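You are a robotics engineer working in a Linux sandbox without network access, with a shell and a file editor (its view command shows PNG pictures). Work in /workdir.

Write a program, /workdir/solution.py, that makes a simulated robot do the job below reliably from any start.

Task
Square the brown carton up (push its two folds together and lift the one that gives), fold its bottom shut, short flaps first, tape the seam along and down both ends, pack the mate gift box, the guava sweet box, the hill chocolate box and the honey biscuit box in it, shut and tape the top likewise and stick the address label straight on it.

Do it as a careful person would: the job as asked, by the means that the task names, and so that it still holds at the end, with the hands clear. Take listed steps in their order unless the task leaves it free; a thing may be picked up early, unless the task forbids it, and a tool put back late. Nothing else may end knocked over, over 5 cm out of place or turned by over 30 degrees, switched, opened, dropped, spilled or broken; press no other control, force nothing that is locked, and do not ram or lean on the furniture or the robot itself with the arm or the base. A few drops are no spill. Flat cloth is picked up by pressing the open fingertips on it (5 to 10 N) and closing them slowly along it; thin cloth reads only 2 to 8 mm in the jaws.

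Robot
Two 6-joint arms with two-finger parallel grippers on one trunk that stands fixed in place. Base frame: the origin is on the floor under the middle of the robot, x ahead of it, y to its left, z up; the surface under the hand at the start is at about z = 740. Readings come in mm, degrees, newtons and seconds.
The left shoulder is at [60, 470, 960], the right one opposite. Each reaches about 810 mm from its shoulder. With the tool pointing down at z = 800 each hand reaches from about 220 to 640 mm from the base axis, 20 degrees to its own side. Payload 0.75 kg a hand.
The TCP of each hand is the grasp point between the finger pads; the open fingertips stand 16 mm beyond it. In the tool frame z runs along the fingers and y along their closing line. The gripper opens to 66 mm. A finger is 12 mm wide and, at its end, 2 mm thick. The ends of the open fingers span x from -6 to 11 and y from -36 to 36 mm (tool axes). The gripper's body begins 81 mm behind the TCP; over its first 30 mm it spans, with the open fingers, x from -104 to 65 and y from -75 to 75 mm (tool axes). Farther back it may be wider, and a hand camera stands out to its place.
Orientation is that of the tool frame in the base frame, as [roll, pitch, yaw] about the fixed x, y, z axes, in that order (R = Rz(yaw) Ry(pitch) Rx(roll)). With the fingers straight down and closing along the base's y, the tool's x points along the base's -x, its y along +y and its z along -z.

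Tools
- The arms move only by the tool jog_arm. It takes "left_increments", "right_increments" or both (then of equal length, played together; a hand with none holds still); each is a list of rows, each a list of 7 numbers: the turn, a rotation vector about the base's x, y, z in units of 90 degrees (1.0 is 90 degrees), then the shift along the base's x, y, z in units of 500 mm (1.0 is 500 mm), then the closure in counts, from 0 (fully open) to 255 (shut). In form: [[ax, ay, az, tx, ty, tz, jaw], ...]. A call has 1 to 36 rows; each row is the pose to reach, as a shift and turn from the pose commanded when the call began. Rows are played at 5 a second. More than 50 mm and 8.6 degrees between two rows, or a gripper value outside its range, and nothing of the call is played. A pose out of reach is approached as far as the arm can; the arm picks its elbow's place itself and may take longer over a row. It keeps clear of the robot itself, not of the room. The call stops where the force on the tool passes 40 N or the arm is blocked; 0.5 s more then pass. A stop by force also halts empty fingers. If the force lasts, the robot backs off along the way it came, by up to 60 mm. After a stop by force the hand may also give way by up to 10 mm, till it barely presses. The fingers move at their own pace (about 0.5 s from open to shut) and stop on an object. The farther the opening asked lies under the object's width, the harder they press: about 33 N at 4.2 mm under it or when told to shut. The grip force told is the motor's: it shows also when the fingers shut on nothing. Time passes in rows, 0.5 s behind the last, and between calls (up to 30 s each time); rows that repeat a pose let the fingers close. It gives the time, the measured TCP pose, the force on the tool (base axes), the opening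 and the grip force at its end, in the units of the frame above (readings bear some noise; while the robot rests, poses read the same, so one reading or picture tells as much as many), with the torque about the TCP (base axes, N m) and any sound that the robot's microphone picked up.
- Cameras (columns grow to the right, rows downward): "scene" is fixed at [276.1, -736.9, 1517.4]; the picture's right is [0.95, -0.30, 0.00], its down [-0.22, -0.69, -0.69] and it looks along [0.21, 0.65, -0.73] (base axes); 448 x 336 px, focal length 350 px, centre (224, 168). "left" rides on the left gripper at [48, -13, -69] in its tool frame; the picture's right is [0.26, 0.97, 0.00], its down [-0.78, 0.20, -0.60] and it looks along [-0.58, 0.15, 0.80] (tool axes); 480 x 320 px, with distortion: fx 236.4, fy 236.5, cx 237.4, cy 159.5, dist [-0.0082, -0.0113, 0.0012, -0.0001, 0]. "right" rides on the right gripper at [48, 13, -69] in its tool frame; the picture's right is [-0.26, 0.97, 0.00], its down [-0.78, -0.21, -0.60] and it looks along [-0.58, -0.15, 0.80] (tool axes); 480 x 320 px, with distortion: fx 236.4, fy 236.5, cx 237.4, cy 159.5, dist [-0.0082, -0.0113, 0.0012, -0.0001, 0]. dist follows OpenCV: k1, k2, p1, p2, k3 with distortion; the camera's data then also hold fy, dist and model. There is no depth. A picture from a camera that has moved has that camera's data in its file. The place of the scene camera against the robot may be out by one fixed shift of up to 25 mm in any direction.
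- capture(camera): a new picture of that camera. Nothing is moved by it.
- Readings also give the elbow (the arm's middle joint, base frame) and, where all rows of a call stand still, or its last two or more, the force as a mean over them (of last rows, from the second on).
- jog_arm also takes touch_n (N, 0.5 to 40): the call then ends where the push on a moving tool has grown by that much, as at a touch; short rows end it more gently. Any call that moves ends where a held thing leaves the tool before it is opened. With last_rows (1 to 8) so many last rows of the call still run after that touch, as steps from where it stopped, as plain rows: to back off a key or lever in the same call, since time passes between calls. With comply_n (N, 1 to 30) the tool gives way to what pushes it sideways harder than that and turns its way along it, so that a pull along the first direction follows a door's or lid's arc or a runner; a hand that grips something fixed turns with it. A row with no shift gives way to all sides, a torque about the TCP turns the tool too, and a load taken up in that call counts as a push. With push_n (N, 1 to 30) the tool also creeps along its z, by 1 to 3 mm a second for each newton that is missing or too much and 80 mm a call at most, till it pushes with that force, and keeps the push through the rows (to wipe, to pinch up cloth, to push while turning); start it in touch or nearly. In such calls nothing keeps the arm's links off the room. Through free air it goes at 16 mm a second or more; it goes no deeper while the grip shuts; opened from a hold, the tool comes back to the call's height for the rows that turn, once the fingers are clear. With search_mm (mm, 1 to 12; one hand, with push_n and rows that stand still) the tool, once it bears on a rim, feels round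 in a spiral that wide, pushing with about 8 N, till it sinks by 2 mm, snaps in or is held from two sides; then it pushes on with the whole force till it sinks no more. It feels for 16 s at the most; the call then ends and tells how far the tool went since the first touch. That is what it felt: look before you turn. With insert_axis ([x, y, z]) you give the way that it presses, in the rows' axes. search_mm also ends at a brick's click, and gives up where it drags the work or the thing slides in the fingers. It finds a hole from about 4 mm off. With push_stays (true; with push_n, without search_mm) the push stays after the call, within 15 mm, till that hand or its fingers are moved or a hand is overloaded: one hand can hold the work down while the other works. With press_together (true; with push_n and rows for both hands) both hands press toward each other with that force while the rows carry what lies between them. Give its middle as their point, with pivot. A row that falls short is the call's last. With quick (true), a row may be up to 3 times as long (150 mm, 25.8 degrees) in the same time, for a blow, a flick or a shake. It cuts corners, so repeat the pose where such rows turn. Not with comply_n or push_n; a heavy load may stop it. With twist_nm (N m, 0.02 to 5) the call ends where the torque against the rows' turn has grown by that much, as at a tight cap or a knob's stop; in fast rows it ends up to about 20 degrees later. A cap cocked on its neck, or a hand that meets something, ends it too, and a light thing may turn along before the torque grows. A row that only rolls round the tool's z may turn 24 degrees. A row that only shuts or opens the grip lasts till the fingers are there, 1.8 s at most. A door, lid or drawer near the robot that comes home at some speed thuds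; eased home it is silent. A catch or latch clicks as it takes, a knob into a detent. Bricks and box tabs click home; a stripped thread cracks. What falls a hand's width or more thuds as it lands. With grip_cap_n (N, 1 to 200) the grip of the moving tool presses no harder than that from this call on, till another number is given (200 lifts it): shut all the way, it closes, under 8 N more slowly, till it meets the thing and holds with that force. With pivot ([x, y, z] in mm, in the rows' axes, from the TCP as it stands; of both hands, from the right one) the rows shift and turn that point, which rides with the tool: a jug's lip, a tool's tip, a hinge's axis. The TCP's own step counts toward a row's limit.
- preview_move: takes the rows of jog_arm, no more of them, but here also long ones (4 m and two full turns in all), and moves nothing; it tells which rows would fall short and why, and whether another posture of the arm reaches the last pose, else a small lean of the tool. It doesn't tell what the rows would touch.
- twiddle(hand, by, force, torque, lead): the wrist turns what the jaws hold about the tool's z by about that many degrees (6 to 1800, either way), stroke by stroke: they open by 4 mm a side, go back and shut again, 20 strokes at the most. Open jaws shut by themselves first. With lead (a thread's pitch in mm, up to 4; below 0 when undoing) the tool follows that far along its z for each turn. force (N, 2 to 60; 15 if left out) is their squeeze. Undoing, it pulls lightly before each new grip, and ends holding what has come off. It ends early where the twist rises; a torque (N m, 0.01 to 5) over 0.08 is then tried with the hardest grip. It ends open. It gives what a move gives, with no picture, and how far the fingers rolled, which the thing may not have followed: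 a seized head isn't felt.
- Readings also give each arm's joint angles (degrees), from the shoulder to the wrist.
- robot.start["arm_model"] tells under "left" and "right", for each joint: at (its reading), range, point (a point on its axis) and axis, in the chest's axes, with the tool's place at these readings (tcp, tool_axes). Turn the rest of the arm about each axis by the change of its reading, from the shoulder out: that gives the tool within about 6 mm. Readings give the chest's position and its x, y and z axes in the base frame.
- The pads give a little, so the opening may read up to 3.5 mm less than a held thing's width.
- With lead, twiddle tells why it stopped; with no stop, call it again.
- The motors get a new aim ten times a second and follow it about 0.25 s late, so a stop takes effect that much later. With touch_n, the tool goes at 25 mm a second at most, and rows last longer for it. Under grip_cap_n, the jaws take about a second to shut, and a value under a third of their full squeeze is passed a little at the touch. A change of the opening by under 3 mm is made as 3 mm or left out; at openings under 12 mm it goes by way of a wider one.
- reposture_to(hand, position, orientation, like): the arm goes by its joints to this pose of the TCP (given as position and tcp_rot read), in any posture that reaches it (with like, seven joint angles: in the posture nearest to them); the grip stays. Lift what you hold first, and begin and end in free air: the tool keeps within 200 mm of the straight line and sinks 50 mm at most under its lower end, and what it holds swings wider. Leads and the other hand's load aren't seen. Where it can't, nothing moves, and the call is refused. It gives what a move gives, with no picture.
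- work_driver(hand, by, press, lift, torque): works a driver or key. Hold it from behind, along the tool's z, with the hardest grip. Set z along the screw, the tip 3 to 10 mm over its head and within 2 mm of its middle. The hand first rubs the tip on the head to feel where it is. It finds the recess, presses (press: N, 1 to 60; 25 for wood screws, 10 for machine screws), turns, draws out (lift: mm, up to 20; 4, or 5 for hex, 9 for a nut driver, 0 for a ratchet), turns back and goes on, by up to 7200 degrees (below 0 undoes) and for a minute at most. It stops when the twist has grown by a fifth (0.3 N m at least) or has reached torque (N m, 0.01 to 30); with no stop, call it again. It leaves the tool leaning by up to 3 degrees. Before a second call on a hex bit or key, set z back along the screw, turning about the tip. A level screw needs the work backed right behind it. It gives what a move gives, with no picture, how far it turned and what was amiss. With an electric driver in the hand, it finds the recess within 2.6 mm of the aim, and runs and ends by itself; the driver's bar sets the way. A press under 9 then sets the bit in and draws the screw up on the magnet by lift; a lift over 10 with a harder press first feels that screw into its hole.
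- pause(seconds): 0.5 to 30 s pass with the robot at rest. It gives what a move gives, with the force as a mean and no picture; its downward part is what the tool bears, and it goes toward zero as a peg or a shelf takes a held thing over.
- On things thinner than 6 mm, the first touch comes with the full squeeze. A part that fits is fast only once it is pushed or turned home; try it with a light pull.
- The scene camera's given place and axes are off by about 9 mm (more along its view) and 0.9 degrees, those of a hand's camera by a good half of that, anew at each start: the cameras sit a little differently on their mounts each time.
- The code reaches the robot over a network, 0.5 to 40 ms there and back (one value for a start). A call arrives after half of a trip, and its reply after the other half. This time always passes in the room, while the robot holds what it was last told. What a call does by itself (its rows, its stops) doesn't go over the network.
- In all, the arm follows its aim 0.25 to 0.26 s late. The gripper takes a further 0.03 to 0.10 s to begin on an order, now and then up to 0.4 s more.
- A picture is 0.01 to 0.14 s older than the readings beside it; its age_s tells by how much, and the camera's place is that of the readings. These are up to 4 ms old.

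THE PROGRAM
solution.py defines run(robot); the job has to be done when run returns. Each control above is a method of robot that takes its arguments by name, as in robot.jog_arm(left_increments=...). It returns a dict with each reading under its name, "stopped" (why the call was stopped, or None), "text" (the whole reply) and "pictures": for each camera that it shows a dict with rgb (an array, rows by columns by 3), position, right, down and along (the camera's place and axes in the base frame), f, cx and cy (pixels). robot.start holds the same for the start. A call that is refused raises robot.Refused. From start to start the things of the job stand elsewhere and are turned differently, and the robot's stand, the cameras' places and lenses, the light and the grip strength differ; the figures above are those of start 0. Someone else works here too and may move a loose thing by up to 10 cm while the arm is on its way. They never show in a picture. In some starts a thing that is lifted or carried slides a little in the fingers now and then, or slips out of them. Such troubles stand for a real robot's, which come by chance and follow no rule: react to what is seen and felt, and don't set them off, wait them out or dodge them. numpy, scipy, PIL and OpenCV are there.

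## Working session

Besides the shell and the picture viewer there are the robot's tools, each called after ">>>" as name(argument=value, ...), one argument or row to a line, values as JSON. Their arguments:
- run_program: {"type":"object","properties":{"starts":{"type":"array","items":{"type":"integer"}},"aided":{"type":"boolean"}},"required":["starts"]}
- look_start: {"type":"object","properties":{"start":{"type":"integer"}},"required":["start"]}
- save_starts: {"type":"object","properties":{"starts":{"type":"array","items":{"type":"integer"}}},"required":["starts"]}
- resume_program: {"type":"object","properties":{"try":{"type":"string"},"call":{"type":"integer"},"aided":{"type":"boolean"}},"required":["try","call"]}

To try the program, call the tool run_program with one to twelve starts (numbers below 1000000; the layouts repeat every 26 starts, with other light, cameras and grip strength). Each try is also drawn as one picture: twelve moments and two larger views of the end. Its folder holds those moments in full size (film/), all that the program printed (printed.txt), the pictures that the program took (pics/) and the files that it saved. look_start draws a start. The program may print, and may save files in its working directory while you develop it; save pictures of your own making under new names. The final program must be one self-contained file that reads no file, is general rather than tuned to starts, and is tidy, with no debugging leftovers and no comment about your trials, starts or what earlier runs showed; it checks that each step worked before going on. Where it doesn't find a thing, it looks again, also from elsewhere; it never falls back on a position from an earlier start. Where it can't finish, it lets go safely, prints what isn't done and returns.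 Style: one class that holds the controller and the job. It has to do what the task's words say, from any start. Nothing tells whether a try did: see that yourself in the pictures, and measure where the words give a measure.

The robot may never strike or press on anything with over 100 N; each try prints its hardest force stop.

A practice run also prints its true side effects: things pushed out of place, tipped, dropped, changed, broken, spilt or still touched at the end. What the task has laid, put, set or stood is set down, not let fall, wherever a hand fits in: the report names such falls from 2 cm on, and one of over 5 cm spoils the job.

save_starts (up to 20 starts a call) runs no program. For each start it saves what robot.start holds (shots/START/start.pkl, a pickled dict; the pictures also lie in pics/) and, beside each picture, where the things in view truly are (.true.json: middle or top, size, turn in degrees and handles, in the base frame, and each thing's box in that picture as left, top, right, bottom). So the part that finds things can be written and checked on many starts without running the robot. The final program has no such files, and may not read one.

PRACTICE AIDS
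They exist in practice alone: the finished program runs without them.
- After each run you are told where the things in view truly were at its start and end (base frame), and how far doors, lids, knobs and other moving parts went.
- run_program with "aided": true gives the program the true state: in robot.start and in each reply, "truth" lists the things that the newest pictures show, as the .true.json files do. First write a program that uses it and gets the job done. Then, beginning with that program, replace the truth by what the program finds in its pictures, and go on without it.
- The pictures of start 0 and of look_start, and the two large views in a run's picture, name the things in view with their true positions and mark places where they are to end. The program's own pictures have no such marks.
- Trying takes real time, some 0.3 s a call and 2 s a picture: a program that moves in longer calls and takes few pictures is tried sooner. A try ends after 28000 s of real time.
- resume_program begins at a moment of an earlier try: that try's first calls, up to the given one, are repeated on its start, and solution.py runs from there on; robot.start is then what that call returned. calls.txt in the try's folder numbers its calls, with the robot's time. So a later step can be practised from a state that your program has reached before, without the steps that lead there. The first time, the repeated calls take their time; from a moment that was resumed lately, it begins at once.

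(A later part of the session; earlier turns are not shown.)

```bash
cd /workdir; cat src/g_tape.py
```

```text
    # Taping

    def on_handle(self, place, up, opening):
        """The right hand on the handle of the gun that lies at a place, as it holds it to tape."""
        return on_gun(HANDLE, *place) + up * Z, turn(Z * place[2]) @ turn(Y * -36) @ turn(X * 180), opening

    def on_butt(self, place, end, up, opening, ahead=0, lean=0):
        """The right hand from above on the end of the handle, with its camera toward the gun's nose or (-1) away."""
        way = heading(place[2])
        return on_gun(BUTT, *place) + up * Z + ahead * way, leaning(end * way, (-way, lean)), opening

    def rolling(self, distance, up, tilt, aside=0):
        """The right hand with the gun's roller at a place by the seam, and its handle raised by `tilt`."""
        middle, along, across = self.frame()
        frame = np.column_stack([-along * cos(tilt) - Z * sin(tilt), Z * cos(tilt) - along * sin(tilt), -across])
        roller = middle + distance * along + (aside + self.gun_aside) * across + (up + 2) * Z
        return roller + frame @ (GUN_GRIP - ROLLER), frame @ GUN_SAG, 0

    def gun_margin(self, place):
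        """Above zero if the hand can take the gun at a place as it must, and its wrist stays bent the usual way."""
        poses = [self.on_handle(place, up, 56) for up in (0, 42, 95, 170)]
        q = np.array([inverse(RIGHT, p) for p in poses])
        return min(10 * place[3] - 1, q[:, 3].min(), q[:, 4].min() - 8, 152 - q[:, 5].max(), min(leeway(RIGHT, p) for p in poses) - 8,
                   clearance(hull(56) @ poses[0][1].T + poses[0][0], self.blocks('table', 'gun')) / 2)

    def gun_spot(self):
        """The place nearest to the gun's own where the hand takes it well."""
        changes = sorted(itertools.product(range(-40, 101, 10), range(-60, 61, 10), range(-30, 61, 5)), key=lambda c: norm(vec(*c) * (1, 1, 2)))
        spots = (vec(*(self.gun_home[:3] + change), 1) for change in changes)
        return next((spot for spot in spots if self.gun_margin(spot) > 5), self.gun_home)

    def see_gun(self, closely):
        """Finds the gun; returns whether it lies as it was thought to."""
        before = self.gun
        if closely:
            self.travel({RIGHT: [self.on_handle(before, 140, OPEN)]})
        if not (closely and self.seek_gun([self.look(RIGHT)], np.linalg.norm(self.cells[..., :2] - before[:2], axis=2) < 240)):
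            self.search(RIGHT, 'tape gun', lambda views: self.seek_gun(views, self.cells[..., 1] < 0), before)
        return norm(self.gun[:2] - before[:2]) < 25 and abs(wrap(self.gun[2] - before[2])) < 12 and self.gun[3] == before[3]

    def move_gun(self, spot):
        """Slides the gun to a spot; from afar, or from its wrong side, it is lifted till it hangs and laid down there."""
        place, hang = self.gun, self.gun[3] < 0 or norm(self.gun[:2] - spot[:2]) > 130

        def way(end):
            if not hang:
                return [self.on_butt(place + wrap(spot - place) * k, end, 3, 0) for k in np.linspace(0, 1, 6)]
            laying = (290, 150, 0), (275, 150, 35), (238, 150, 35), (195, 30, 35), (168, 0, 30), (80, 0, 12), (5, 0, 0)
            return [self.on_butt(place, end, 290, 0)] + [self.on_butt(spot, end * place[3], up, 0, *rest) for up, *rest in laying]

        end = max((1, -1), key=lambda e: min(min(leeway(RIGHT, p), clearance(self.body(RIGHT, p), self.blocks('table', 'gun')))
                                             for p in [self.on_butt(place, e, 0, OPEN)] + way(e)) + e)
        self.travel({RIGHT: [self.on_butt(place, end, 70, OPEN)]})
        self.go(RIGHT, self.on_butt(place, end, 0, OPEN), step=15)
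        self.settle([RIGHT], tries=1)
        self.grip([RIGHT], 0, grip_cap_n=14 if hang else 200)
        poses = way(end)
        if self.holds(RIGHT, 23, 3):
            del self.obstacles['gun']
            self.load[RIGHT] = vec(0, 0, 260) + BOX_POINTS * 90 if hang else np.zeros((1, 3))
            if hang and self.has_gun(self.go(RIGHT, poses.pop(0), step=15, hold=3)):
                self.grip([RIGHT], 0, grip_cap_n=200)
                self.has_gun(self.travel({RIGHT: [poses.pop(0)]}, step=30, swing=8))
            if self.has_gun():
                self.go(RIGHT, *poses, step=10, swing=4, hold=1)
            self.load[RIGHT] = np.zeros((0, 3))
            self.note_gun(spot)
        self.grip([RIGHT], OPEN, grip_cap_n=200)
        self.go(RIGHT, shifted(self.goal[RIGHT], 80 * Z))

    def lift_gun(self):
        """Lifts the gun, at first with a light grip, so that it sags as far as it ever will."""
        def pose(up, opening):
            return self.on_handle(self.gun, up, opening)

        self.go(RIGHT, pose(42, 56))
        self.settle([RIGHT])
        self.go(RIGHT, pose(0, 56), step=15)
        self.settle([RIGHT], tries=1)
        self.grip([RIGHT], 0, grip_cap_n=20)
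        lifted = self.holds(RIGHT, 23, 3) and not self.go(RIGHT, *(pose(up, 0) for up in (10, 22, 36, 52, 70, 95, 120, 145, 170)))
        self.grip([RIGHT], 0, grip_cap_n=200)
        if lifted and self.holds(RIGHT, 23, 3):
            self.load[RIGHT] = (GUN_HULL - GUN_GRIP) @ GUN_SAG
            del self.obstacles['gun']
        elif self.holds(RIGHT, 23, 3):
            self.go(RIGHT, pose(0, 0), pose(0, 56), pose(60, 56), step=15)
        else:
            self.go(RIGHT, shifted(self.goal[RIGHT], 0, 56), pose(170, 56))
        return self.has_gun()

    def take_gun(self):
        for _ in range(12):
            handy = self.gun_margin(self.gun) > 0
            if not self.see_gun(handy):
                continue
            if self.gun_home is None:
                self.gun_home = self.gun
            if not handy:
                self.move_gun(self.gun_spot())
            elif self.lift_gun():
                return
        raise RuntimeError('the tape gun is not to be gripped')

    def has_gun(self, stop=None):
        if stop == 'slip' or not self.holds(RIGHT, 25, 8):
            self.load[RIGHT] = np.zeros((0, 3))
        return len(self.load[RIGHT]) > 0

    def bring_gun(self, pose, left):
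        """Carries the gun to pose(), and the left hand to left(); if it has slipped out, it is picked up again."""
        for _ in range(4):
            if not self.has_gun():
                self.gun = vec(*(self.pose(RIGHT)[0] + self.pose(RIGHT)[1] @ GUN_SAG.T @ -GUN_GRIP)[:2], 0, 0)
                self.go(RIGHT, shifted(self.goal[RIGHT], 50 * Z, OPEN))
                self.see_carton(self.overview())
                self.take_gun()
            if self.has_gun(self.travel({RIGHT: [pose()], LEFT: [left()]}, step=36, swing=9)):
                return
        raise RuntimeError('the tape gun keeps slipping out')

    def put_gun(self):
        spot = self.gun_spot()
        for _ in range(3):
            self.bring_gun(lambda: self.on_handle(spot, 130, 0), lambda: self.resting(LEFT))
            if self.has_gun(self.go(RIGHT, self.on_handle(spot, 75, 0))):
                break
        self.go(RIGHT, self.on_handle(spot, 0, 0), step=12, hold=1)
        self.load[RIGHT] = np.zeros((0, 3))
        self.grip([RIGHT], 56)
        self.go(RIGHT, self.on_handle(spot, 110, 56), step=28)
        self.note_gun(spot)
        if norm((spot - self.gun_home) * (1, 1, 1.6, 0)) > 32:
            self.move_gun(self.gun_home)

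    def astride(self, up):
        """The left hand with a fingertip on each long flap."""
        middle, along, _ = self.frame()
        return tips_at(middle + 62 * along + (up + 2) * Z, leaning(-along, (along, 38)), OPEN)

    def beside_seam(self, up):
        """The left hand with both fingertips on the back flap, clear of the tape."""
        middle, along, across = self.frame()
        return tips_at(middle + 20 * along + 70 * across + (up + 2) * Z, leaning(across, (across, 45)), 56)

    def along_seam(self):
        """The left hand where its camera looks along the seam."""
        middle, along, across = self.frame()
        return watching(LEFT, middle + 225 * along + 20 * across + 185 * Z, middle - 45 * along + 10 * Z)

    def sight_gun(self, flaps):
        """Notes how far aside the gun has to be aimed for its roller to be on the seam."""
        view, c, (position, tool, _) = self.look(LEFT), self.carton, self.pose(RIGHT)
        frame = tool @ GUN_SAG.T
        roller = position + frame @ (ROLLER - GUN_GRIP)
        place, _, carton_agrees = self.fit([view], lambda v: [('card', carton_shape(c.rim, *v, 0, *flaps))],
                                           c.place, (12, 12, 4), (20, 12, 6, 4))
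        miss, _, gun_agrees = self.fit([view], lambda v: [('orange', tape_shape(roller + frame @ v[:3], frame @ turn(Y * v[3])))],
                                       (0, 0, 0, 0), (6, 6, 20, 3), (28, 16, 8, 4))
        if min(carton_agrees, gun_agrees) > .3:
            middle, _, across = self.frame(place)
            aside = (roller + frame @ miss[:3] - middle) @ across
            c.place[2] = (c.place[2] + place[2]) / 2
            middle, _, across = self.frame()
            self.gun_aside = (roller - middle) @ across - aside

    def roll(self, *way, step=10, **options):
        """Takes the gun through places as `rolling` has them; returns the sounds that it made."""
        self.heard = ''
        if self.has_gun():
            self.has_gun(self.go(RIGHT, *(self.rolling(*place) for place in way), step=step, swing=4, **options))
        return self.heard

    def start_tape(self, low):
        """Presses the roller on the far end till the tape is heard to run off. Returns where it is aimed, or None."""
        self.roll((-166, 20, 82), (-162, -10, 90), step=30)
        sighted = self.gun_aside
        for aim, aside in (-88, 0), (-82, 16), (-82, -16), (-72, 0):
            self.gun_aside = sighted + aside
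            self.roll((-157, low, 95), step=30)
            self.roll((aim, low, 100, 10), hold=1)
            if 'rip' in self.roll((aim, low + 27, 100, 10), step=7):
                return aim
            self.roll((-157, low + 27, 92), step=25)
        self.roll((-160, 0, 88), (-168, 45, 74), step=25)
        return None

    def roll_along(self, aim):
        """Rolls over the far edge and along the seam, till the roller drops over the near edge. Returns where that was."""
        self.roll((aim, 0, 100, 10), (aim - 8, 12, 98, 8), (aim - 8, 21, 96, 5), (aim - 8, 8, 90, 0), (-62, 4, 66, -4), step=8)
        along = self.frame()[1]
        self.go(LEFT, self.astride(15), shifted(self.astride(35), 45 * along), self.along_seam(), step=45, swing=8.4, hold=1)
        self.sight_gun((90, 90, 90, 90))
        self.go(LEFT, shifted(self.beside_seam(60), 110 * along), self.beside_seam(35), step=45, swing=8.4)
        self.go(LEFT, self.beside_seam(-14), step=14)
        self.roll((-30, 2, 60), (40, -2, 52), (90, -5, 40), (112, -5, 34), step=14)
        level = self.lag(RIGHT)[2]
        for edge in range(122, 175, 7):
            self.roll((edge, -5, 32), step=7)
            if self.lag(RIGHT)[2] > level + 5:
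                break
        return edge

    def end_tape(self, edge, low):
        """Rolls down the near end, and raises the handle till the blade cuts. Returns whether it was heard to."""
        self.roll((edge, 0, 26), (edge - 4, 2, 22), (114, -1, 22), (105, -5, 22), (105, low, 22), step=7)
        cut = any('snap' in self.roll((105, low, tilt - 20), (108, low, tilt - 10), (120, low, tilt - 4), (140, low, tilt), step=7)
                  for tilt in (56, 66))
        self.roll((165, -20, 58), (175, 10, 58), (175, 70, 58), (175, 70, 58, -100), step=25)
        return cut

    def lay_tape(self, tab):
        """Rolls tape up the far end, along the seam and down the near end, while the left hand holds the carton.

        Tape only takes where the roller bears hard on the card, so the roller is aimed well into the carton;
        the jaws and the joints give. Returns whether a strip was laid and cut."""
        self.gun_aside = 0
        self.bring_gun(lambda: self.rolling(-168, 45, 74), self.along_seam)
        self.sight_gun(self.carton.flaps)
        self.travel({LEFT: [self.astride(75)]})
        self.go(LEFT, self.astride(40), self.astride(-14), step=15)
        if self.tips(LEFT)[2] > self.carton.rim + 20:
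            raise RuntimeError('the long flaps do not go down')
        aim = self.start_tape(15 - tab)
        laid = aim is not None and self.end_tape(self.roll_along(aim), 26 - tab)
        self.go(LEFT, shifted(self.goal[LEFT], 65 * Z))
        return laid

    def taped(self, view, start, end):
        """The share of a line that is orange in a view: as red as the card beside it, but less blue."""
        points = np.linspace(start, end, 20) + vec(10, -10, -58, 58)[:, None, None] * self.frame()[2]
        shades = np.log(sample(view.rgb, self.project(view, points)) + 8)
        red, _, blue = (shades[:2] - np.median(np.vstack(shades[2:]), 0)).T
        return ((red > -.3) & (red - blue > .14)).any(1).mean()

    def tape_seen(self):
        """Whether the strip is seen to come along the seam and to go down the near end; farther off it glares."""
        middle, along, across = self.frame()
        self.travel({LEFT: [watching(LEFT, middle + 235 * along + 150 * across + 190 * Z, middle + 50 * along)]})
        view, c = self.look(LEFT), self.carton
        place = self.fit([view], lambda v: [('card', carton_shape(c.rim, *v, 0, 90, 90, 90, 90))], c.place, (10, 10, 3), (14, 10, 6, 4))[0]
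        middle, along, _ = self.frame(place)
        end = middle + (HALF_LENGTH + 2) * along
        shares = self.taped(view, middle + 20 * along + 2 * Z, middle + 112 * along + 2 * Z), self.taped(view, end - 12 * Z, end - 34 * Z)
        if max(shares) > .5:
            c.flaps[:] = 90
        return min(shares) > .72

    def tape(self, tab):
        self.gun_home = None
        self.take_gun()
        taped = any(self.lay_tape(tab) and self.tape_seen() for _ in range(3))
        self.put_gun()
        self.see_carton(self.overview(), (90, 90, 90, 90))
        if not taped:
            raise RuntimeError('the tape does not lie all along the seam')
```

```bash
cd /workdir; cat src/c_see.py src/d_start.py
```

```text
    # Seeing

    def look(self, hand):
        """A picture from a hand's camera, with a mask for each colour."""
        reply = self.robot.capture(camera=hand)
        return self.view_of(hand, reply['pictures'][hand], self.joints(hand), self.read(hand))

    def view_of(self, hand, shot, joints, pose):
        lens = np.array([[shot['f'], 0, shot['cx']], [0, shot.get('fy', shot['f']), shot['cy']], [0, 0, 1]])
        rgb = cv2.undistort(shot['rgb'], lens, vec(*shot.get('dist', [0] * 5))).astype(np.float32)
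        view = SimpleNamespace(hand=hand, lens=lens, rgb=rgb, joints=joints, eye=vec(*shot['position']),
                               axes=np.column_stack([shot['right'], shot['down'], shot['along']]))
        fingers = np.zeros(rgb.shape[:2], np.uint8)
        for side in (-1, 1):
            corners = [vec(x * (8 + .325 * d), side * (pose[2] / 2 - 2 + y * (6 + .46 * d)), FINGERTIP + 2 - d)
                       for d in (0, 72) for x in (-1, 1) for y in (0, 1)]
            pixels = self.project(view, corners @ pose[1].T + pose[0], np.zeros(15))
            cv2.fillConvexPoly(fingers, cv2.convexHull(pixels.astype(np.int32)), 1)
        scene = rgb[..., 1][(fingers == 0) & (rgb.min(2) < 190)]
        smooth = cv2.GaussianBlur(rgb, (0, 0), .7) * np.float32(np.clip(105 / np.median(scene), 1, 2.5))
        light = np.log(smooth + 8)
        tint = light[..., ::2] - light[..., 1:2]
        table = (np.abs(tint - self.table_tint[hand]).max(2) < .13) & (tint.max(2) < -.06) & (smooth[..., 1] > 50)
        if table.mean() > .05:
            self.table_tint[hand] = np.median(tint[table], 0)
        tint = tint - self.table_tint[hand].astype(np.float32)
        nearest = np.argmin([(tint[..., 0] - r) ** 2 + (tint[..., 1] - b) ** 2 for _, r, b in TINTS], 0)
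        names = [name for name, _, _ in TINTS]
        nearest[(smooth.max(2) < 13) | (fingers > 0) & (smooth.max(2) < 90)] = names.index('grey')
        masks = {name: (np.array(names) == name)[nearest].astype(np.float32) for name in set(names)}
        masks['white'] = masks['grey'] * (smooth.min(2) > 150)
        masks['hidden'] = cv2.morphologyEx(masks['grey'] - masks['white'], cv2.MORPH_OPEN, np.ones((4, 4)))
        for name, size in ('card', 5), ('white', 7), ('red', 7), ('purple', 7), ('yellow', 7), ('green', 11):
            solid = cv2.medianBlur(masks[name], 3)
            masks[name] = cv2.morphologyEx(solid, cv2.MORPH_CLOSE, cv2.getStructuringElement(cv2.MORPH_ELLIPSE, (size, size)))
        eye, frame = self.camera(view)
        rays = np.dstack([*np.mgrid[:rgb.shape[0], :rgb.shape[1]][::-1], np.ones(rgb.shape[:2])]) @ (frame @ np.linalg.inv(lens)).T
        floor = (eye[0] - TABLE_EDGE) * rays[..., 2] > (eye[2] - TABLE) * rays[..., 0]
        masks['unclear'] = np.maximum(masks['hidden'], floor)  # the floor has the colour of card
        view.masks = masks
        return view

    def camera(self, view, fault=None):
        """The true place and axes of the camera that took a view."""
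        fault = self.fault[view.hand] if fault is None else fault
        read, tool, _ = forward(view.hand, view.joints)
        true, true_tool, _ = forward(view.hand, view.joints + fault[:6])
        eye = true + fault[6:9] + true_tool @ ((view.eye - read) @ tool + fault[9:12])
        return eye, true_tool @ tool.T @ view.axes @ turn(fault[12:])

    def project(self, view, points, fault=None):
        eye, frame = self.camera(view, fault)
        rays = (points - eye) @ frame @ view.lens.T
        return rays[..., :2] / np.maximum(rays[..., 2:], 1)

    def floor_map(self, views, colour, height):
        """Per cell of the table: 1 where the views show the colour at that height, -1 where another, 0 if hidden."""
        votes, weights = 0, 1e-3
        for view in views:
            pixels = self.project(view, self.cells + Z * height)
            rays = self.cells + Z * height - view.eye
            seen = sample(1 - view.masks['hidden'] * (.7 if colour == 'white' else 1), pixels)
            seen = seen * (rays[..., 2] ** 2 / (rays ** 2).sum(2)) ** 2
            votes, weights = votes + seen * (2 * sample(view.masks[colour], pixels) - 1), weights + seen
        return (votes / (weights + .05)).astype(np.float32)

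    def scan(self, views, colour, height, size, yaws, allowed=True):
        """Where a level rectangle of a colour fits best, as (x, y, yaw) and a score up to 1."""
        chart, best = self.floor_map(views, colour, height), (None, -1)
        half = int(np.hypot(*size) / 2 / CELL) + 6
        grid = np.stack(np.mgrid[-half:half + 1, -half:half + 1], -1) * CELL
        for yaw in yaws:
            out = (np.abs(grid @ turn(Z * yaw)[:2, :2]) - vec(*size) / 2).max(2)
            inner, rim = out < 0, (out > 3) & (out < 22)
            score = cv2.filter2D(chart, -1, (.6 * inner / inner.sum() - .4 * rim / rim.sum()).astype(np.float32),
                                 borderType=cv2.BORDER_CONSTANT) * allowed
            if score.max() > best[1]:
                best = vec(*self.cells[np.unravel_index(score.argmax(), score.shape)][:2], yaw), score.max()
        return best

    def cover(self, views, shape, guess, strides):
        """Shifts a model of card until its silhouettes cover the card in the views."""
        charts = [cv2.resize((2 * v.masks['card'] - 1) * (1 - v.masks['unclear']), None, fx=.25, fy=.25, interpolation=cv2.INTER_AREA)
                  for v in views]

        def score(values):
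            total = 0
            for view, chart in zip(views, charts):
                silhouette = np.zeros(chart.shape, np.uint8)
                for corners in np.clip(self.project(view, shape(values)) * 2, -8000, 8000).astype(np.int32):
                    cv2.fillConvexPoly(silhouette, corners, 1, shift=3)
                total += (chart * silhouette).sum()
            return total

        best = vec(*guess)
        for scale, stride in itertools.product((4, 4, 4, 2, 2, 1, 1), np.diag(strides)[np.nonzero(strides)]):
            best = max((best, best + stride * scale, best - stride * scale), key=score)
        return best

    def edges(self, view, colour, quads, reach):
        """Seeks the colour's edge across the model's outline: which points, their normals and where it was found."""
        face, edge, share, normal = outline(self.project(view, quads), view.rgb.shape)
        if not len(face):
            return None
        start = self.project(view, quads[face, edge] * (1 - share[:, None]) + quads[face, (edge + 1) % 4] * share[:, None])
        steps = np.arange(-reach - 4, reach + 4.1, .5)
        lines = start[:, None] + steps[:, None] * normal[:, None]
        total = np.cumsum(sample(view.masks[colour], lines), 1)
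        fall, where = (2 * total[:, 8:-8] - total[:, :-16] - total[:, 16:]) / 8, steps[8:-8] + .25
        best = np.argmax(fall - .25 * np.abs(where) / reach, 1)
        shades = sample(view.rgb, lines)
        slope = np.linalg.norm(shades[:, 2:] - shades[:, :-2], axis=2) ** 3 * (np.abs(steps[1:-1] - where[best, None]) < 1.8)
        found = start + normal * (slope @ steps[1:-1] / (slope.sum(1) + 1e-9))[:, None]
        shown = 1 - view.masks['unclear' if colour == 'card' else 'hidden'] * (colour != 'white')
        good = (fall.max(1) > .55) & (sample(shown, (found + 4 * normal)[None])[0] > .5)
        open_view = sample(shown, (start + 4 * normal)[None])[0] > .5
        return SimpleNamespace(view=view, face=face[good], edge=edge[good], share=share[good, None],
                               normal=normal[good], found=found[good], expected=(open_view | good).sum())

    def fit(self, views, model, guess, spread, reaches=(14, 8, 4, 3), calibrate=False, play=2):
        """Fits a model, which gives (colour, quads) pairs, to the outlines in the views.

        With `calibrate` the arms' faults are fitted along with it. Returns the values, their
        uncertainty, and the share of the outline in view that agrees within `play` pixels."""
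        n = len(guess)
        prior, spread = vec(*guess), vec(*spread)
        values = prior.copy()
        if calibrate:
            prior, spread = np.r_[prior, np.zeros(30)], np.r_[spread, FAULT_SPREAD, FAULT_SPREAD]
            values = np.r_[values, self.fault[LEFT], self.fault[RIGHT]]

        def faults(v):
            return dict(zip(HANDS, v[n:].reshape(2, -1))) if calibrate else self.fault

        def misses(v):
            parts, fault, out = model(v[:n]), faults(v), []
            for k, m in marks:
                quads = parts[k][1]
                points = quads[m.face, m.edge] * (1 - m.share) + quads[m.face, (m.edge + 1) % 4] * m.share
                out.append(((self.project(m.view, points, fault[m.view.hand]) - m.found) * m.normal).sum(1))
            return np.concatenate(out)

        for reach in reaches:
            marks = [(k, self.edges(view, colour, quads, reach))
                     for view in views for k, (colour, quads) in enumerate(model(values[:n]))]
            marks = [(k, m) for k, m in marks if m]
            if sum(len(m.face) for _, m in marks) < 8:
                return values[:n], spread[:n], 0
            miss = left = misses(values)
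            slope = np.array([misses(values + step) - miss for step in np.eye(len(values)) * .02]).T / .02
            for scale in (reach, reach / 2, reach / 4, reach / 4):
                weighted = slope.T / (1 + (left / scale) ** 2) / EDGE_NOISE ** 2
                information = weighted @ slope + np.diag(spread ** -2.0)
                step = -np.linalg.solve(information, weighted @ miss + (values - prior) / spread ** 2)
                left = miss + slope @ step
            values = values + step
            self.fault = faults(values)
        agree = (np.abs(left) < play).sum() / sum(m.expected for _, m in marks)
        return values[:n], np.sqrt(np.diag(np.linalg.inv(information)))[:n], agree

    # Finding the things

    def survey(self):
        """Finds everything on the table, and learns from these pictures how the arms' readings err."""
        stations = {LEFT: [((290, 260, 1200), (430, 130), 0), ((300, 90, 1120), (400, -110), 60),
                           ((440, 200, 1110), (430, -20), -55), ((330, 330, 1130), (430, 260), -20),
                           ((340, 290, 1130), (270, 250), 0)],
                    RIGHT: [((290, -340, 1220), (430, -270), 0), ((400, -480, 1130), (410, -300), 55),
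                            ((330, -190, 1130), (410, -230), -60), ((370, -540, 1130), (460, -520), 10),
                            ((360, -520, 1130), (290, -540), 10)]}
        views = []
        for station in zip(*stations.values()):
            self.travel({h: [watching(h, vec(*eye), vec(*target, TABLE), roll)]
                         for h, (eye, target, roll) in zip(HANDS, station)})
            views += [self.look(h) for h in HANDS]
        self.study(views)

    def study(self, views):
        x, y = self.cells[..., 0], self.cells[..., 1]
        place, score = self.scan(views[1::2], 'card', 10, (410, 270), range(-135, -44, 5), x > 220)
        if score < .3:
            raise RuntimeError('the flat carton is not to be seen')
        guess = place - 205 * heading(place[2])
        self.flat, _, agree = self.fit(views, lambda v: [('card', flat_shape(*v))], guess, (50, 50, 10),
                                       (32, 20, 12, 6, 4), calibrate=True)
        if agree < .5:
            raise RuntimeError('the flat carton does not look as it should')
        table = cv2.morphologyEx((self.floor_map(views, 'table', 0) > .3).astype(np.uint8), cv2.MORPH_OPEN, np.ones((7, 7)))
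        self.tabletop = cv2.fillConvexPoly(np.zeros_like(table), cv2.convexHull(cv2.findNonZero(table)), 1) > 0
        found = {name: self.seek_box(name, views, y > place[1]) for name in BOXES}
        found = {name: box for name, box in found.items() if box is not None}

        def model(v):
            return [('card', flat_shape(*v[:3]))] + [(BOXES[name][0], faces(*block((*w[:2], TABLE), w[2], BOXES[name][1])))
                                                     for name, w in zip(found, v[3:].reshape(-1, 3))]

        guess = np.r_[self.flat, np.ravel([(*box.foot[:2], box.yaw) for box in found.values()])]
        values = self.fit(views, model, guess, (50, 50, 10) * (len(found) + 1), (6, 4, 3), calibrate=True)[0]
        self.flat = values[:3]
        for name, w in zip(found, values[3:].reshape(-1, 3)):
            self.note_box(name, SimpleNamespace(foot=vec(*w[:2], TABLE), yaw=w[2], size=BOXES[name][1]))
        self.seek_label(views)
        self.seek_gun(views, y < place[1])
        self.floor = self.floor_map(views, 'table', 0) > 0
        for box in found.values():
            self.floor |= np.hypot(x - box.foot[0], y - box.foot[1]) < 75
        self.floor &= self.tabletop
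        self.keep_free = self.body(LEFT, self.at_folds(*self.flat_spot(-90))[LEFT])
        self.goal = {h: self.corrected(h, self.aim[h], 1) for h in HANDS}

    def seek_box(self, name, views, region=True, expected=None):
        """Looks for a box on the table: where it is expected, else anywhere, lying flat or on its side."""
        colour, (length, width, height) = BOXES[name]
        best = None, .62
        tries = [(expected.size, 0, (*expected.foot[:2], expected.yaw))] if expected else []
        for size, handicap, place in tries + [((length, width, height), 0, None), ((length, height, width), .12, None)]:
            if place is None:
                place, score = self.scan(views, colour, size[2], size[:2], range(0, 180, 10), self.tabletop & region)
                if score < .4:
                    continue
            values, doubt, agree = self.fit(views, lambda v: [(colour, faces(*block(v[:3], v[3], size)))],
                                            (*place[:2], TABLE, place[2]), (20, 20, 1.5, 10), play=3)
            if agree - handicap > best[1] and doubt[:2].max() < 6:
                best = SimpleNamespace(foot=vec(*values[:2], TABLE), yaw=values[3], size=size), agree - handicap
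            if best[1] > .8:
                break
        return best[0]

    def note_box(self, name, box):
        self.boxes[name], self.obstacles[name] = box, block(box.foot, box.yaw, box.size)

    def see_boxes(self, views):
        """Notes the boxes that have been moved since they were last seen."""
        for name in set(self.boxes) - set(self.packed):
            box = self.seek_box(name, views, self.cells[..., 1] > -200, self.boxes[name])
            if box and norm(box.foot - self.boxes[name].foot) > 12:
                self.note_box(name, box)

    def seek_label(self, views):
        """Looks for the label on its feeder; its yaw points from its free end into the feeder."""
        place, score = self.scan(views, 'white', LABEL_HEIGHT, LABEL, range(-60, 61, 6),
                                 self.tabletop & (self.cells[..., 1] > self.flat[1] - 60))
        if score < .4:
            return False
        self.label = self.fit(views, lambda v: [('white', faces(*block((*v[:2], TABLE), v[2], (*LABEL, LABEL_HEIGHT)))[:1])],
                              place, (20, 20, 10), (8, 4, 3))[0]
        self.note_label()
        return True

    def note_label(self):
        foot, yaw = vec(*self.label[:2], TABLE), self.label[2]
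        self.obstacles['feeder'] = block(foot + 26 * heading(yaw), yaw, (122, 120, LABEL_HEIGHT + 1))
        self.obstacles['label'] = block(foot + (LABEL_HEIGHT - 4) * Z, yaw, (*LABEL, 8))

    def seek_gun(self, views, region):
        """Looks for the tape gun on the table by its red handle; the roll tells which way round it lies."""
        handle, score = self.scan(views, 'red', 42, (116, 24), range(-90, 90, 6), self.tabletop & region)
        if score < .35:
            return False
        roll = np.maximum(self.floor_map(views, 'red', 56), self.floor_map(views, 'orange', 52)).clip(0) * self.tabletop

        def roll_seen(place):
            return roll[np.linalg.norm(self.cells[..., :2] - on_gun(HUB, *place)[:2], axis=2) < 52].sum() * CELL ** 2

        guess = max(((*on_gun(vec(93, 17, 0), *handle[:2], yaw, side)[:2], yaw, side)
                     for yaw in (handle[2], handle[2] + 180) for side in (1, -1)), key=roll_seen)
        values, _, agree = self.fit(views, lambda v: [('red', gun_shape(*v, guess[3]))], guess[:3], (25, 25, 10), (16, 8, 4, 3))
        if agree < .55 or roll_seen(guess) < 700:
            return False
        self.note_gun(vec(*values, guess[3]))
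        return True

    def note_gun(self, place):
        self.gun, self.obstacles['gun'] = place, block((*place[:2], TABLE), place[2], (307, 125, 58))

    def search(self, hand, what, seek, near):
        """Looks from further and further places round `near` until seek(views) succeeds."""
        views = []
        for offset in (0, 0), (0, 160), (0, -160), (130, 0), (-130, -60), (-130, 120):
            target = vec(*(near[:2] + offset), TABLE)
            toward = unit((SHOULDER[hand] - target) * (1, 1, 0))
            poses = [watching(hand, target + toward * back + Z * 400, target) for back in range(40, 400, 40)]
            poses = [p for p in poses if leeway(hand, p) > 5]
            if poses:
                self.repose(hand, poses[0], False)
                views.append(self.look(hand))
                if seek(views):
                    return
        raise RuntimeError(f'the {what} is not to be seen')

    # The boxes

    def box_grip(self, box, end, lean, offset=0, tilt=0):
        """The open jaws astride a box, with the camera toward one of its ends."""
        way = heading(box.yaw) * end
        height = max(box.size[2] - 18, 6 + OPEN / 2 * sin(abs(tilt)))
        return tips_at(box.foot + way * offset + Z * height, turn(way * tilt) @ leaning(way, (way, lean)), OPEN)

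    def free_grip(self, hand, blocks, *grip, tilts=(0, 9, -9, 17, -17)):
        """Such a grip that the hand can reach, tilted sideways as little as it must be; else None."""
        for tilt in tilts:
            pose = self.box_grip(*grip, tilt)
            if (all(leeway(hand, p) > 3 for p in (pose, backed(pose, 50), raised(pose)))
                    and all(clearance(self.body(hand, p), blocks) > 4 for p in (pose, backed(pose, 50)))):
                return pose
        return None

    def packing_ends(self, name, box):
        """The ends of a box with which the left hand can take it as it must for packing."""
        blocks = self.blocks(name, 'table', 'carton') + [block((*PACK_SPOT[:2], TABLE), PACK_SPOT[2], (200, 265, 195))]
        return [end for end in (1, -1) if self.free_grip(LEFT, blocks, box, end, *STACKS[name][1:])]

    def well_placed(self, name, box):
        shape = block(box.foot, box.yaw, box.size)
        return (faces(*shape)[..., 1].min() > max(105, self.flat[1] + 60) and clearance(self.keep_free, [shape]) > 14
                and bool(self.packing_ends(name, box)))

    def box_grips(self, hand, blocks, box):
        return [(end, lean) for lean in (0, 15, -15, 28, -25, 38) for end in (1, -1) if self.free_grip(hand, blocks, box, end, lean, 0)]

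    def room_round(self, box, blocks, floor):
        """The least gap between a box and the blocks; below zero also if it is not wholly on the given cells."""
        points = box.foot + 10 * Z + BOX_POINTS * box.size @ turn(Z * box.yaw).T
        cells = np.round((points - self.cells[0, 0])[:, :2] / CELL).astype(int)
        return clearance(points, blocks) if floor[tuple(np.clip(cells, 0, np.array(floor.shape) - 1).T)].all() else -1

    def parking_plan(self, name, hand, suits, span):
        """A grip on a box, a free spot in a span of y that suits it, and the pose there."""
        box, blocks = self.boxes[name], self.blocks(name, 'table')
        grips = self.box_grips(hand, blocks, box)[:3]
        floor = cv2.erode(self.floor.astype(np.uint8), np.ones((7, 7)))
        spots = sorted(itertools.product(range(240, 640, 15), range(*span, 15), range(0, 180, 15)),
                       key=lambda s: s[1] + .5 * abs(s[0] - 340) + .4 * abs(s[2] - 90))
        for gap, (x, y, yaw) in itertools.product((34, 24), spots if grips else ()):
            spot = SimpleNamespace(foot=vec(x, y, TABLE), yaw=yaw, size=box.size)
            if norm((spot.foot - SHOULDER[hand])[:2]) > 720 or self.room_round(spot, blocks, floor) < gap:
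                continue
            for (end, lean), way in itertools.product(grips, (1, -1)) if suits(spot) else ():
                if place := self.free_grip(hand, blocks, spot, way, lean, 0, tilts=[0] if hand == LEFT else (0, 12, -12)):
                    return end, lean, spot, shifted(place, 0, 0)
        return None

    def find_box(self, name, hand=LEFT):
        def seek(views):
            box = self.seek_box(name, views, self.cells[..., 1] > -330)
            if box:
                self.note_box(name, box)
            return box

        self.search(hand, name, seek, self.boxes[name].foot if name in self.boxes else vec(400, 150, TABLE))

    def take_box(self, hand, name, end, lean, offset=0):
        """Looks closely at a box and grips it. Returns False if it has to be planned anew."""
        box, blocks = self.boxes[name], self.blocks(name, 'table')
        grip = self.free_grip(hand, blocks, box, end, lean, offset) or self.box_grip(box, end, lean, offset)
        stations = [shifted(backed(grip, back), grip[1][:, 0] * aside + up * Z) for back, aside, up in ((105, 22, 0), (75, 0, 0), (40, 0, 45))]
        self.travel({hand: [max(stations, key=lambda p: min(leeway(hand, p), clearance(self.body(hand, p), blocks) - 5, 3))]})
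        seen = self.seek_box(name, [self.look(hand)], np.linalg.norm(self.cells - box.foot, axis=2) < 150, box)
        if not seen:
            self.find_box(name, hand)
            return False
        seen.yaw = box.yaw + wrap(seen.yaw - box.yaw, 180)
        self.note_box(name, seen)
        if norm(seen.foot - box.foot) > 14 or abs(seen.yaw - box.yaw) > 10 or seen.size != box.size:
            return False
        twist = turn(Z * (seen.yaw - box.yaw))
        grip = seen.foot + twist @ (grip[0] - box.foot), twist @ grip[1], OPEN
        self.go(hand, backed(grip, 36))
        self.settle([hand])
        self.go(hand, grip, step=15)
        if self.lag(hand) @ grip[1][:, 2] < 9:
            self.grip([hand], 0, grip_cap_n=14)
            if self.holds(hand, box.size[1] + 2, 7):
                upright = self.box_grip(seen, end, lean, offset)
                corners = faces(*self.obstacles.pop(name)).reshape(-1, 3)
                self.load[hand] = (corners - upright[0]) @ upright[1]
                return True
        self.go(hand, grip, backed(grip, 70), step=20, grip_cap_n=200)
        return False

    def carried(self, hand, name, stop):
        """Whether the box is still in the hand; if not, it is looked for where it fell."""
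        if not stop and self.holds(hand, self.boxes[name].size[1] + 2, 7):
            return True
        self.load[hand] = np.zeros((0, 3))
        self.boxes[name].foot = vec(*self.tips(hand)[:2], TABLE)
        self.go(hand, backed(self.goal[hand], 40, OPEN), grip_cap_n=200)
        self.find_box(name, hand)
        return False

    def put_box(self, hand):
        self.grip([hand], OPEN, grip_cap_n=200)
        self.load[hand] = np.zeros((0, 3))

    def park(self, name, relay):
        """Tries to move a box out of the carton's way or, as a relay, to where the left hand reaches it well.

        Returns False if there is no way to."""
        def handy(spot):
            return any(self.free_grip(LEFT, self.blocks(name, 'table'), spot, end, 0, 0) for end in (1, -1))

        hand = RIGHT if relay else LEFT
        plan = (self.parking_plan(name, hand, handy, (-90, 200)) if relay else
                self.parking_plan(name, hand, lambda spot: self.well_placed(name, spot), (150, 460)))
        if not plan:
            return False
        end, lean, spot, place = plan
        other = LEFT if relay else RIGHT
        if relay or self.goal[RIGHT][0][1] > -250:
            self.travel({other: [shifted(self.resting(other), -SIDE[other] * 120 * Y)]})
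        if self.take_box(hand, name, end, lean):
            stop = self.travel({hand: [raised(self.goal[hand]), raised(place)]}, step=55, swing=14, hold=0)
            if self.carried(hand, name, stop) and self.carried(hand, name, self.go(hand, shifted(place, -2 * Z), step=20)):
                self.put_box(hand)
                self.go(hand, backed(place, 60, OPEN))
                self.note_box(name, spot)
        return True

    def drag_box(self, name):
        """Draws a box that the jaws cannot get round into the open, with a fingertip on its top.

        Returns False if there is no need or no way to."""
        box, blocks = self.boxes[name], self.blocks(name, 'table')

        def spot(way, distance):
            return SimpleNamespace(foot=box.foot + way * distance, yaw=box.yaw, size=box.size)

        def on_box(way, side, distance, up):
            tool = leaning(side * np.cross(Z, way), (way, 15))
            return tips_at(spot(way, distance).foot + (box.size[2] + up) * Z, tool, OPEN, np.sign(tool[:, 1] @ -way))

        def room(way, side, distance):
            poses = [on_box(way, side, *place) for place in itertools.product((0, distance / 2, distance), (0, 60))]
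            if (min(min(leeway(LEFT, p), clearance(self.body(LEFT, p), blocks)) for p in poses) < 4
                    or min(self.room_round(spot(way, d), blocks, self.tabletop) for d in range(20, distance, 15)) < 2):
                return 0
            end = spot(way, distance - 15)
            return bool(self.box_grips(LEFT, blocks, end)) * self.room_round(end, blocks, self.tabletop) / (distance + 50)

        if self.box_grips(LEFT, blocks, box):
            return False
        way, side, distance = max(itertools.product(map(heading, range(0, 360, 20)), (1, -1), (55, 85, 120)), key=lambda plan: room(*plan))
        if room(way, side, distance) <= 0:
            return False
        self.travel({LEFT: [on_box(way, side, 0, 60)]})
        self.go(LEFT, on_box(way, side, 0, 8), step=20, hold=1)
        self.feel_down([LEFT])
        press = self.pose(LEFT)[0][2] - on_box(way, side, 0, 7)[0][2]
        self.go(LEFT, on_box(way, side, 0, press), on_box(way, side, distance + 8, press), step=12, hold=1)
        self.go(LEFT, on_box(way, side, distance, 60))
        self.note_box(name, spot(way, distance))
        self.find_box(name)
        return True

    def make_room(self):
        """Moves the boxes that lie where the carton will be worked on; returns whether there were any to move."""
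        for name in BOXES:
            if name not in self.boxes:
                self.find_box(name)
        for moves in range(14):
            astray = sorted((n for n in BOXES if not self.well_placed(n, self.boxes[n])), key=lambda n: -self.boxes[n].foot[1])
            if not (any(self.park(name, relay) for relay in (False, True) for name in astray) or any(map(self.drag_box, astray))):
                break
        if min(box.foot[1] for box in self.boxes.values()) < 120:
            raise RuntimeError('a box is in the way and cannot be moved')
        return moves > 0
```

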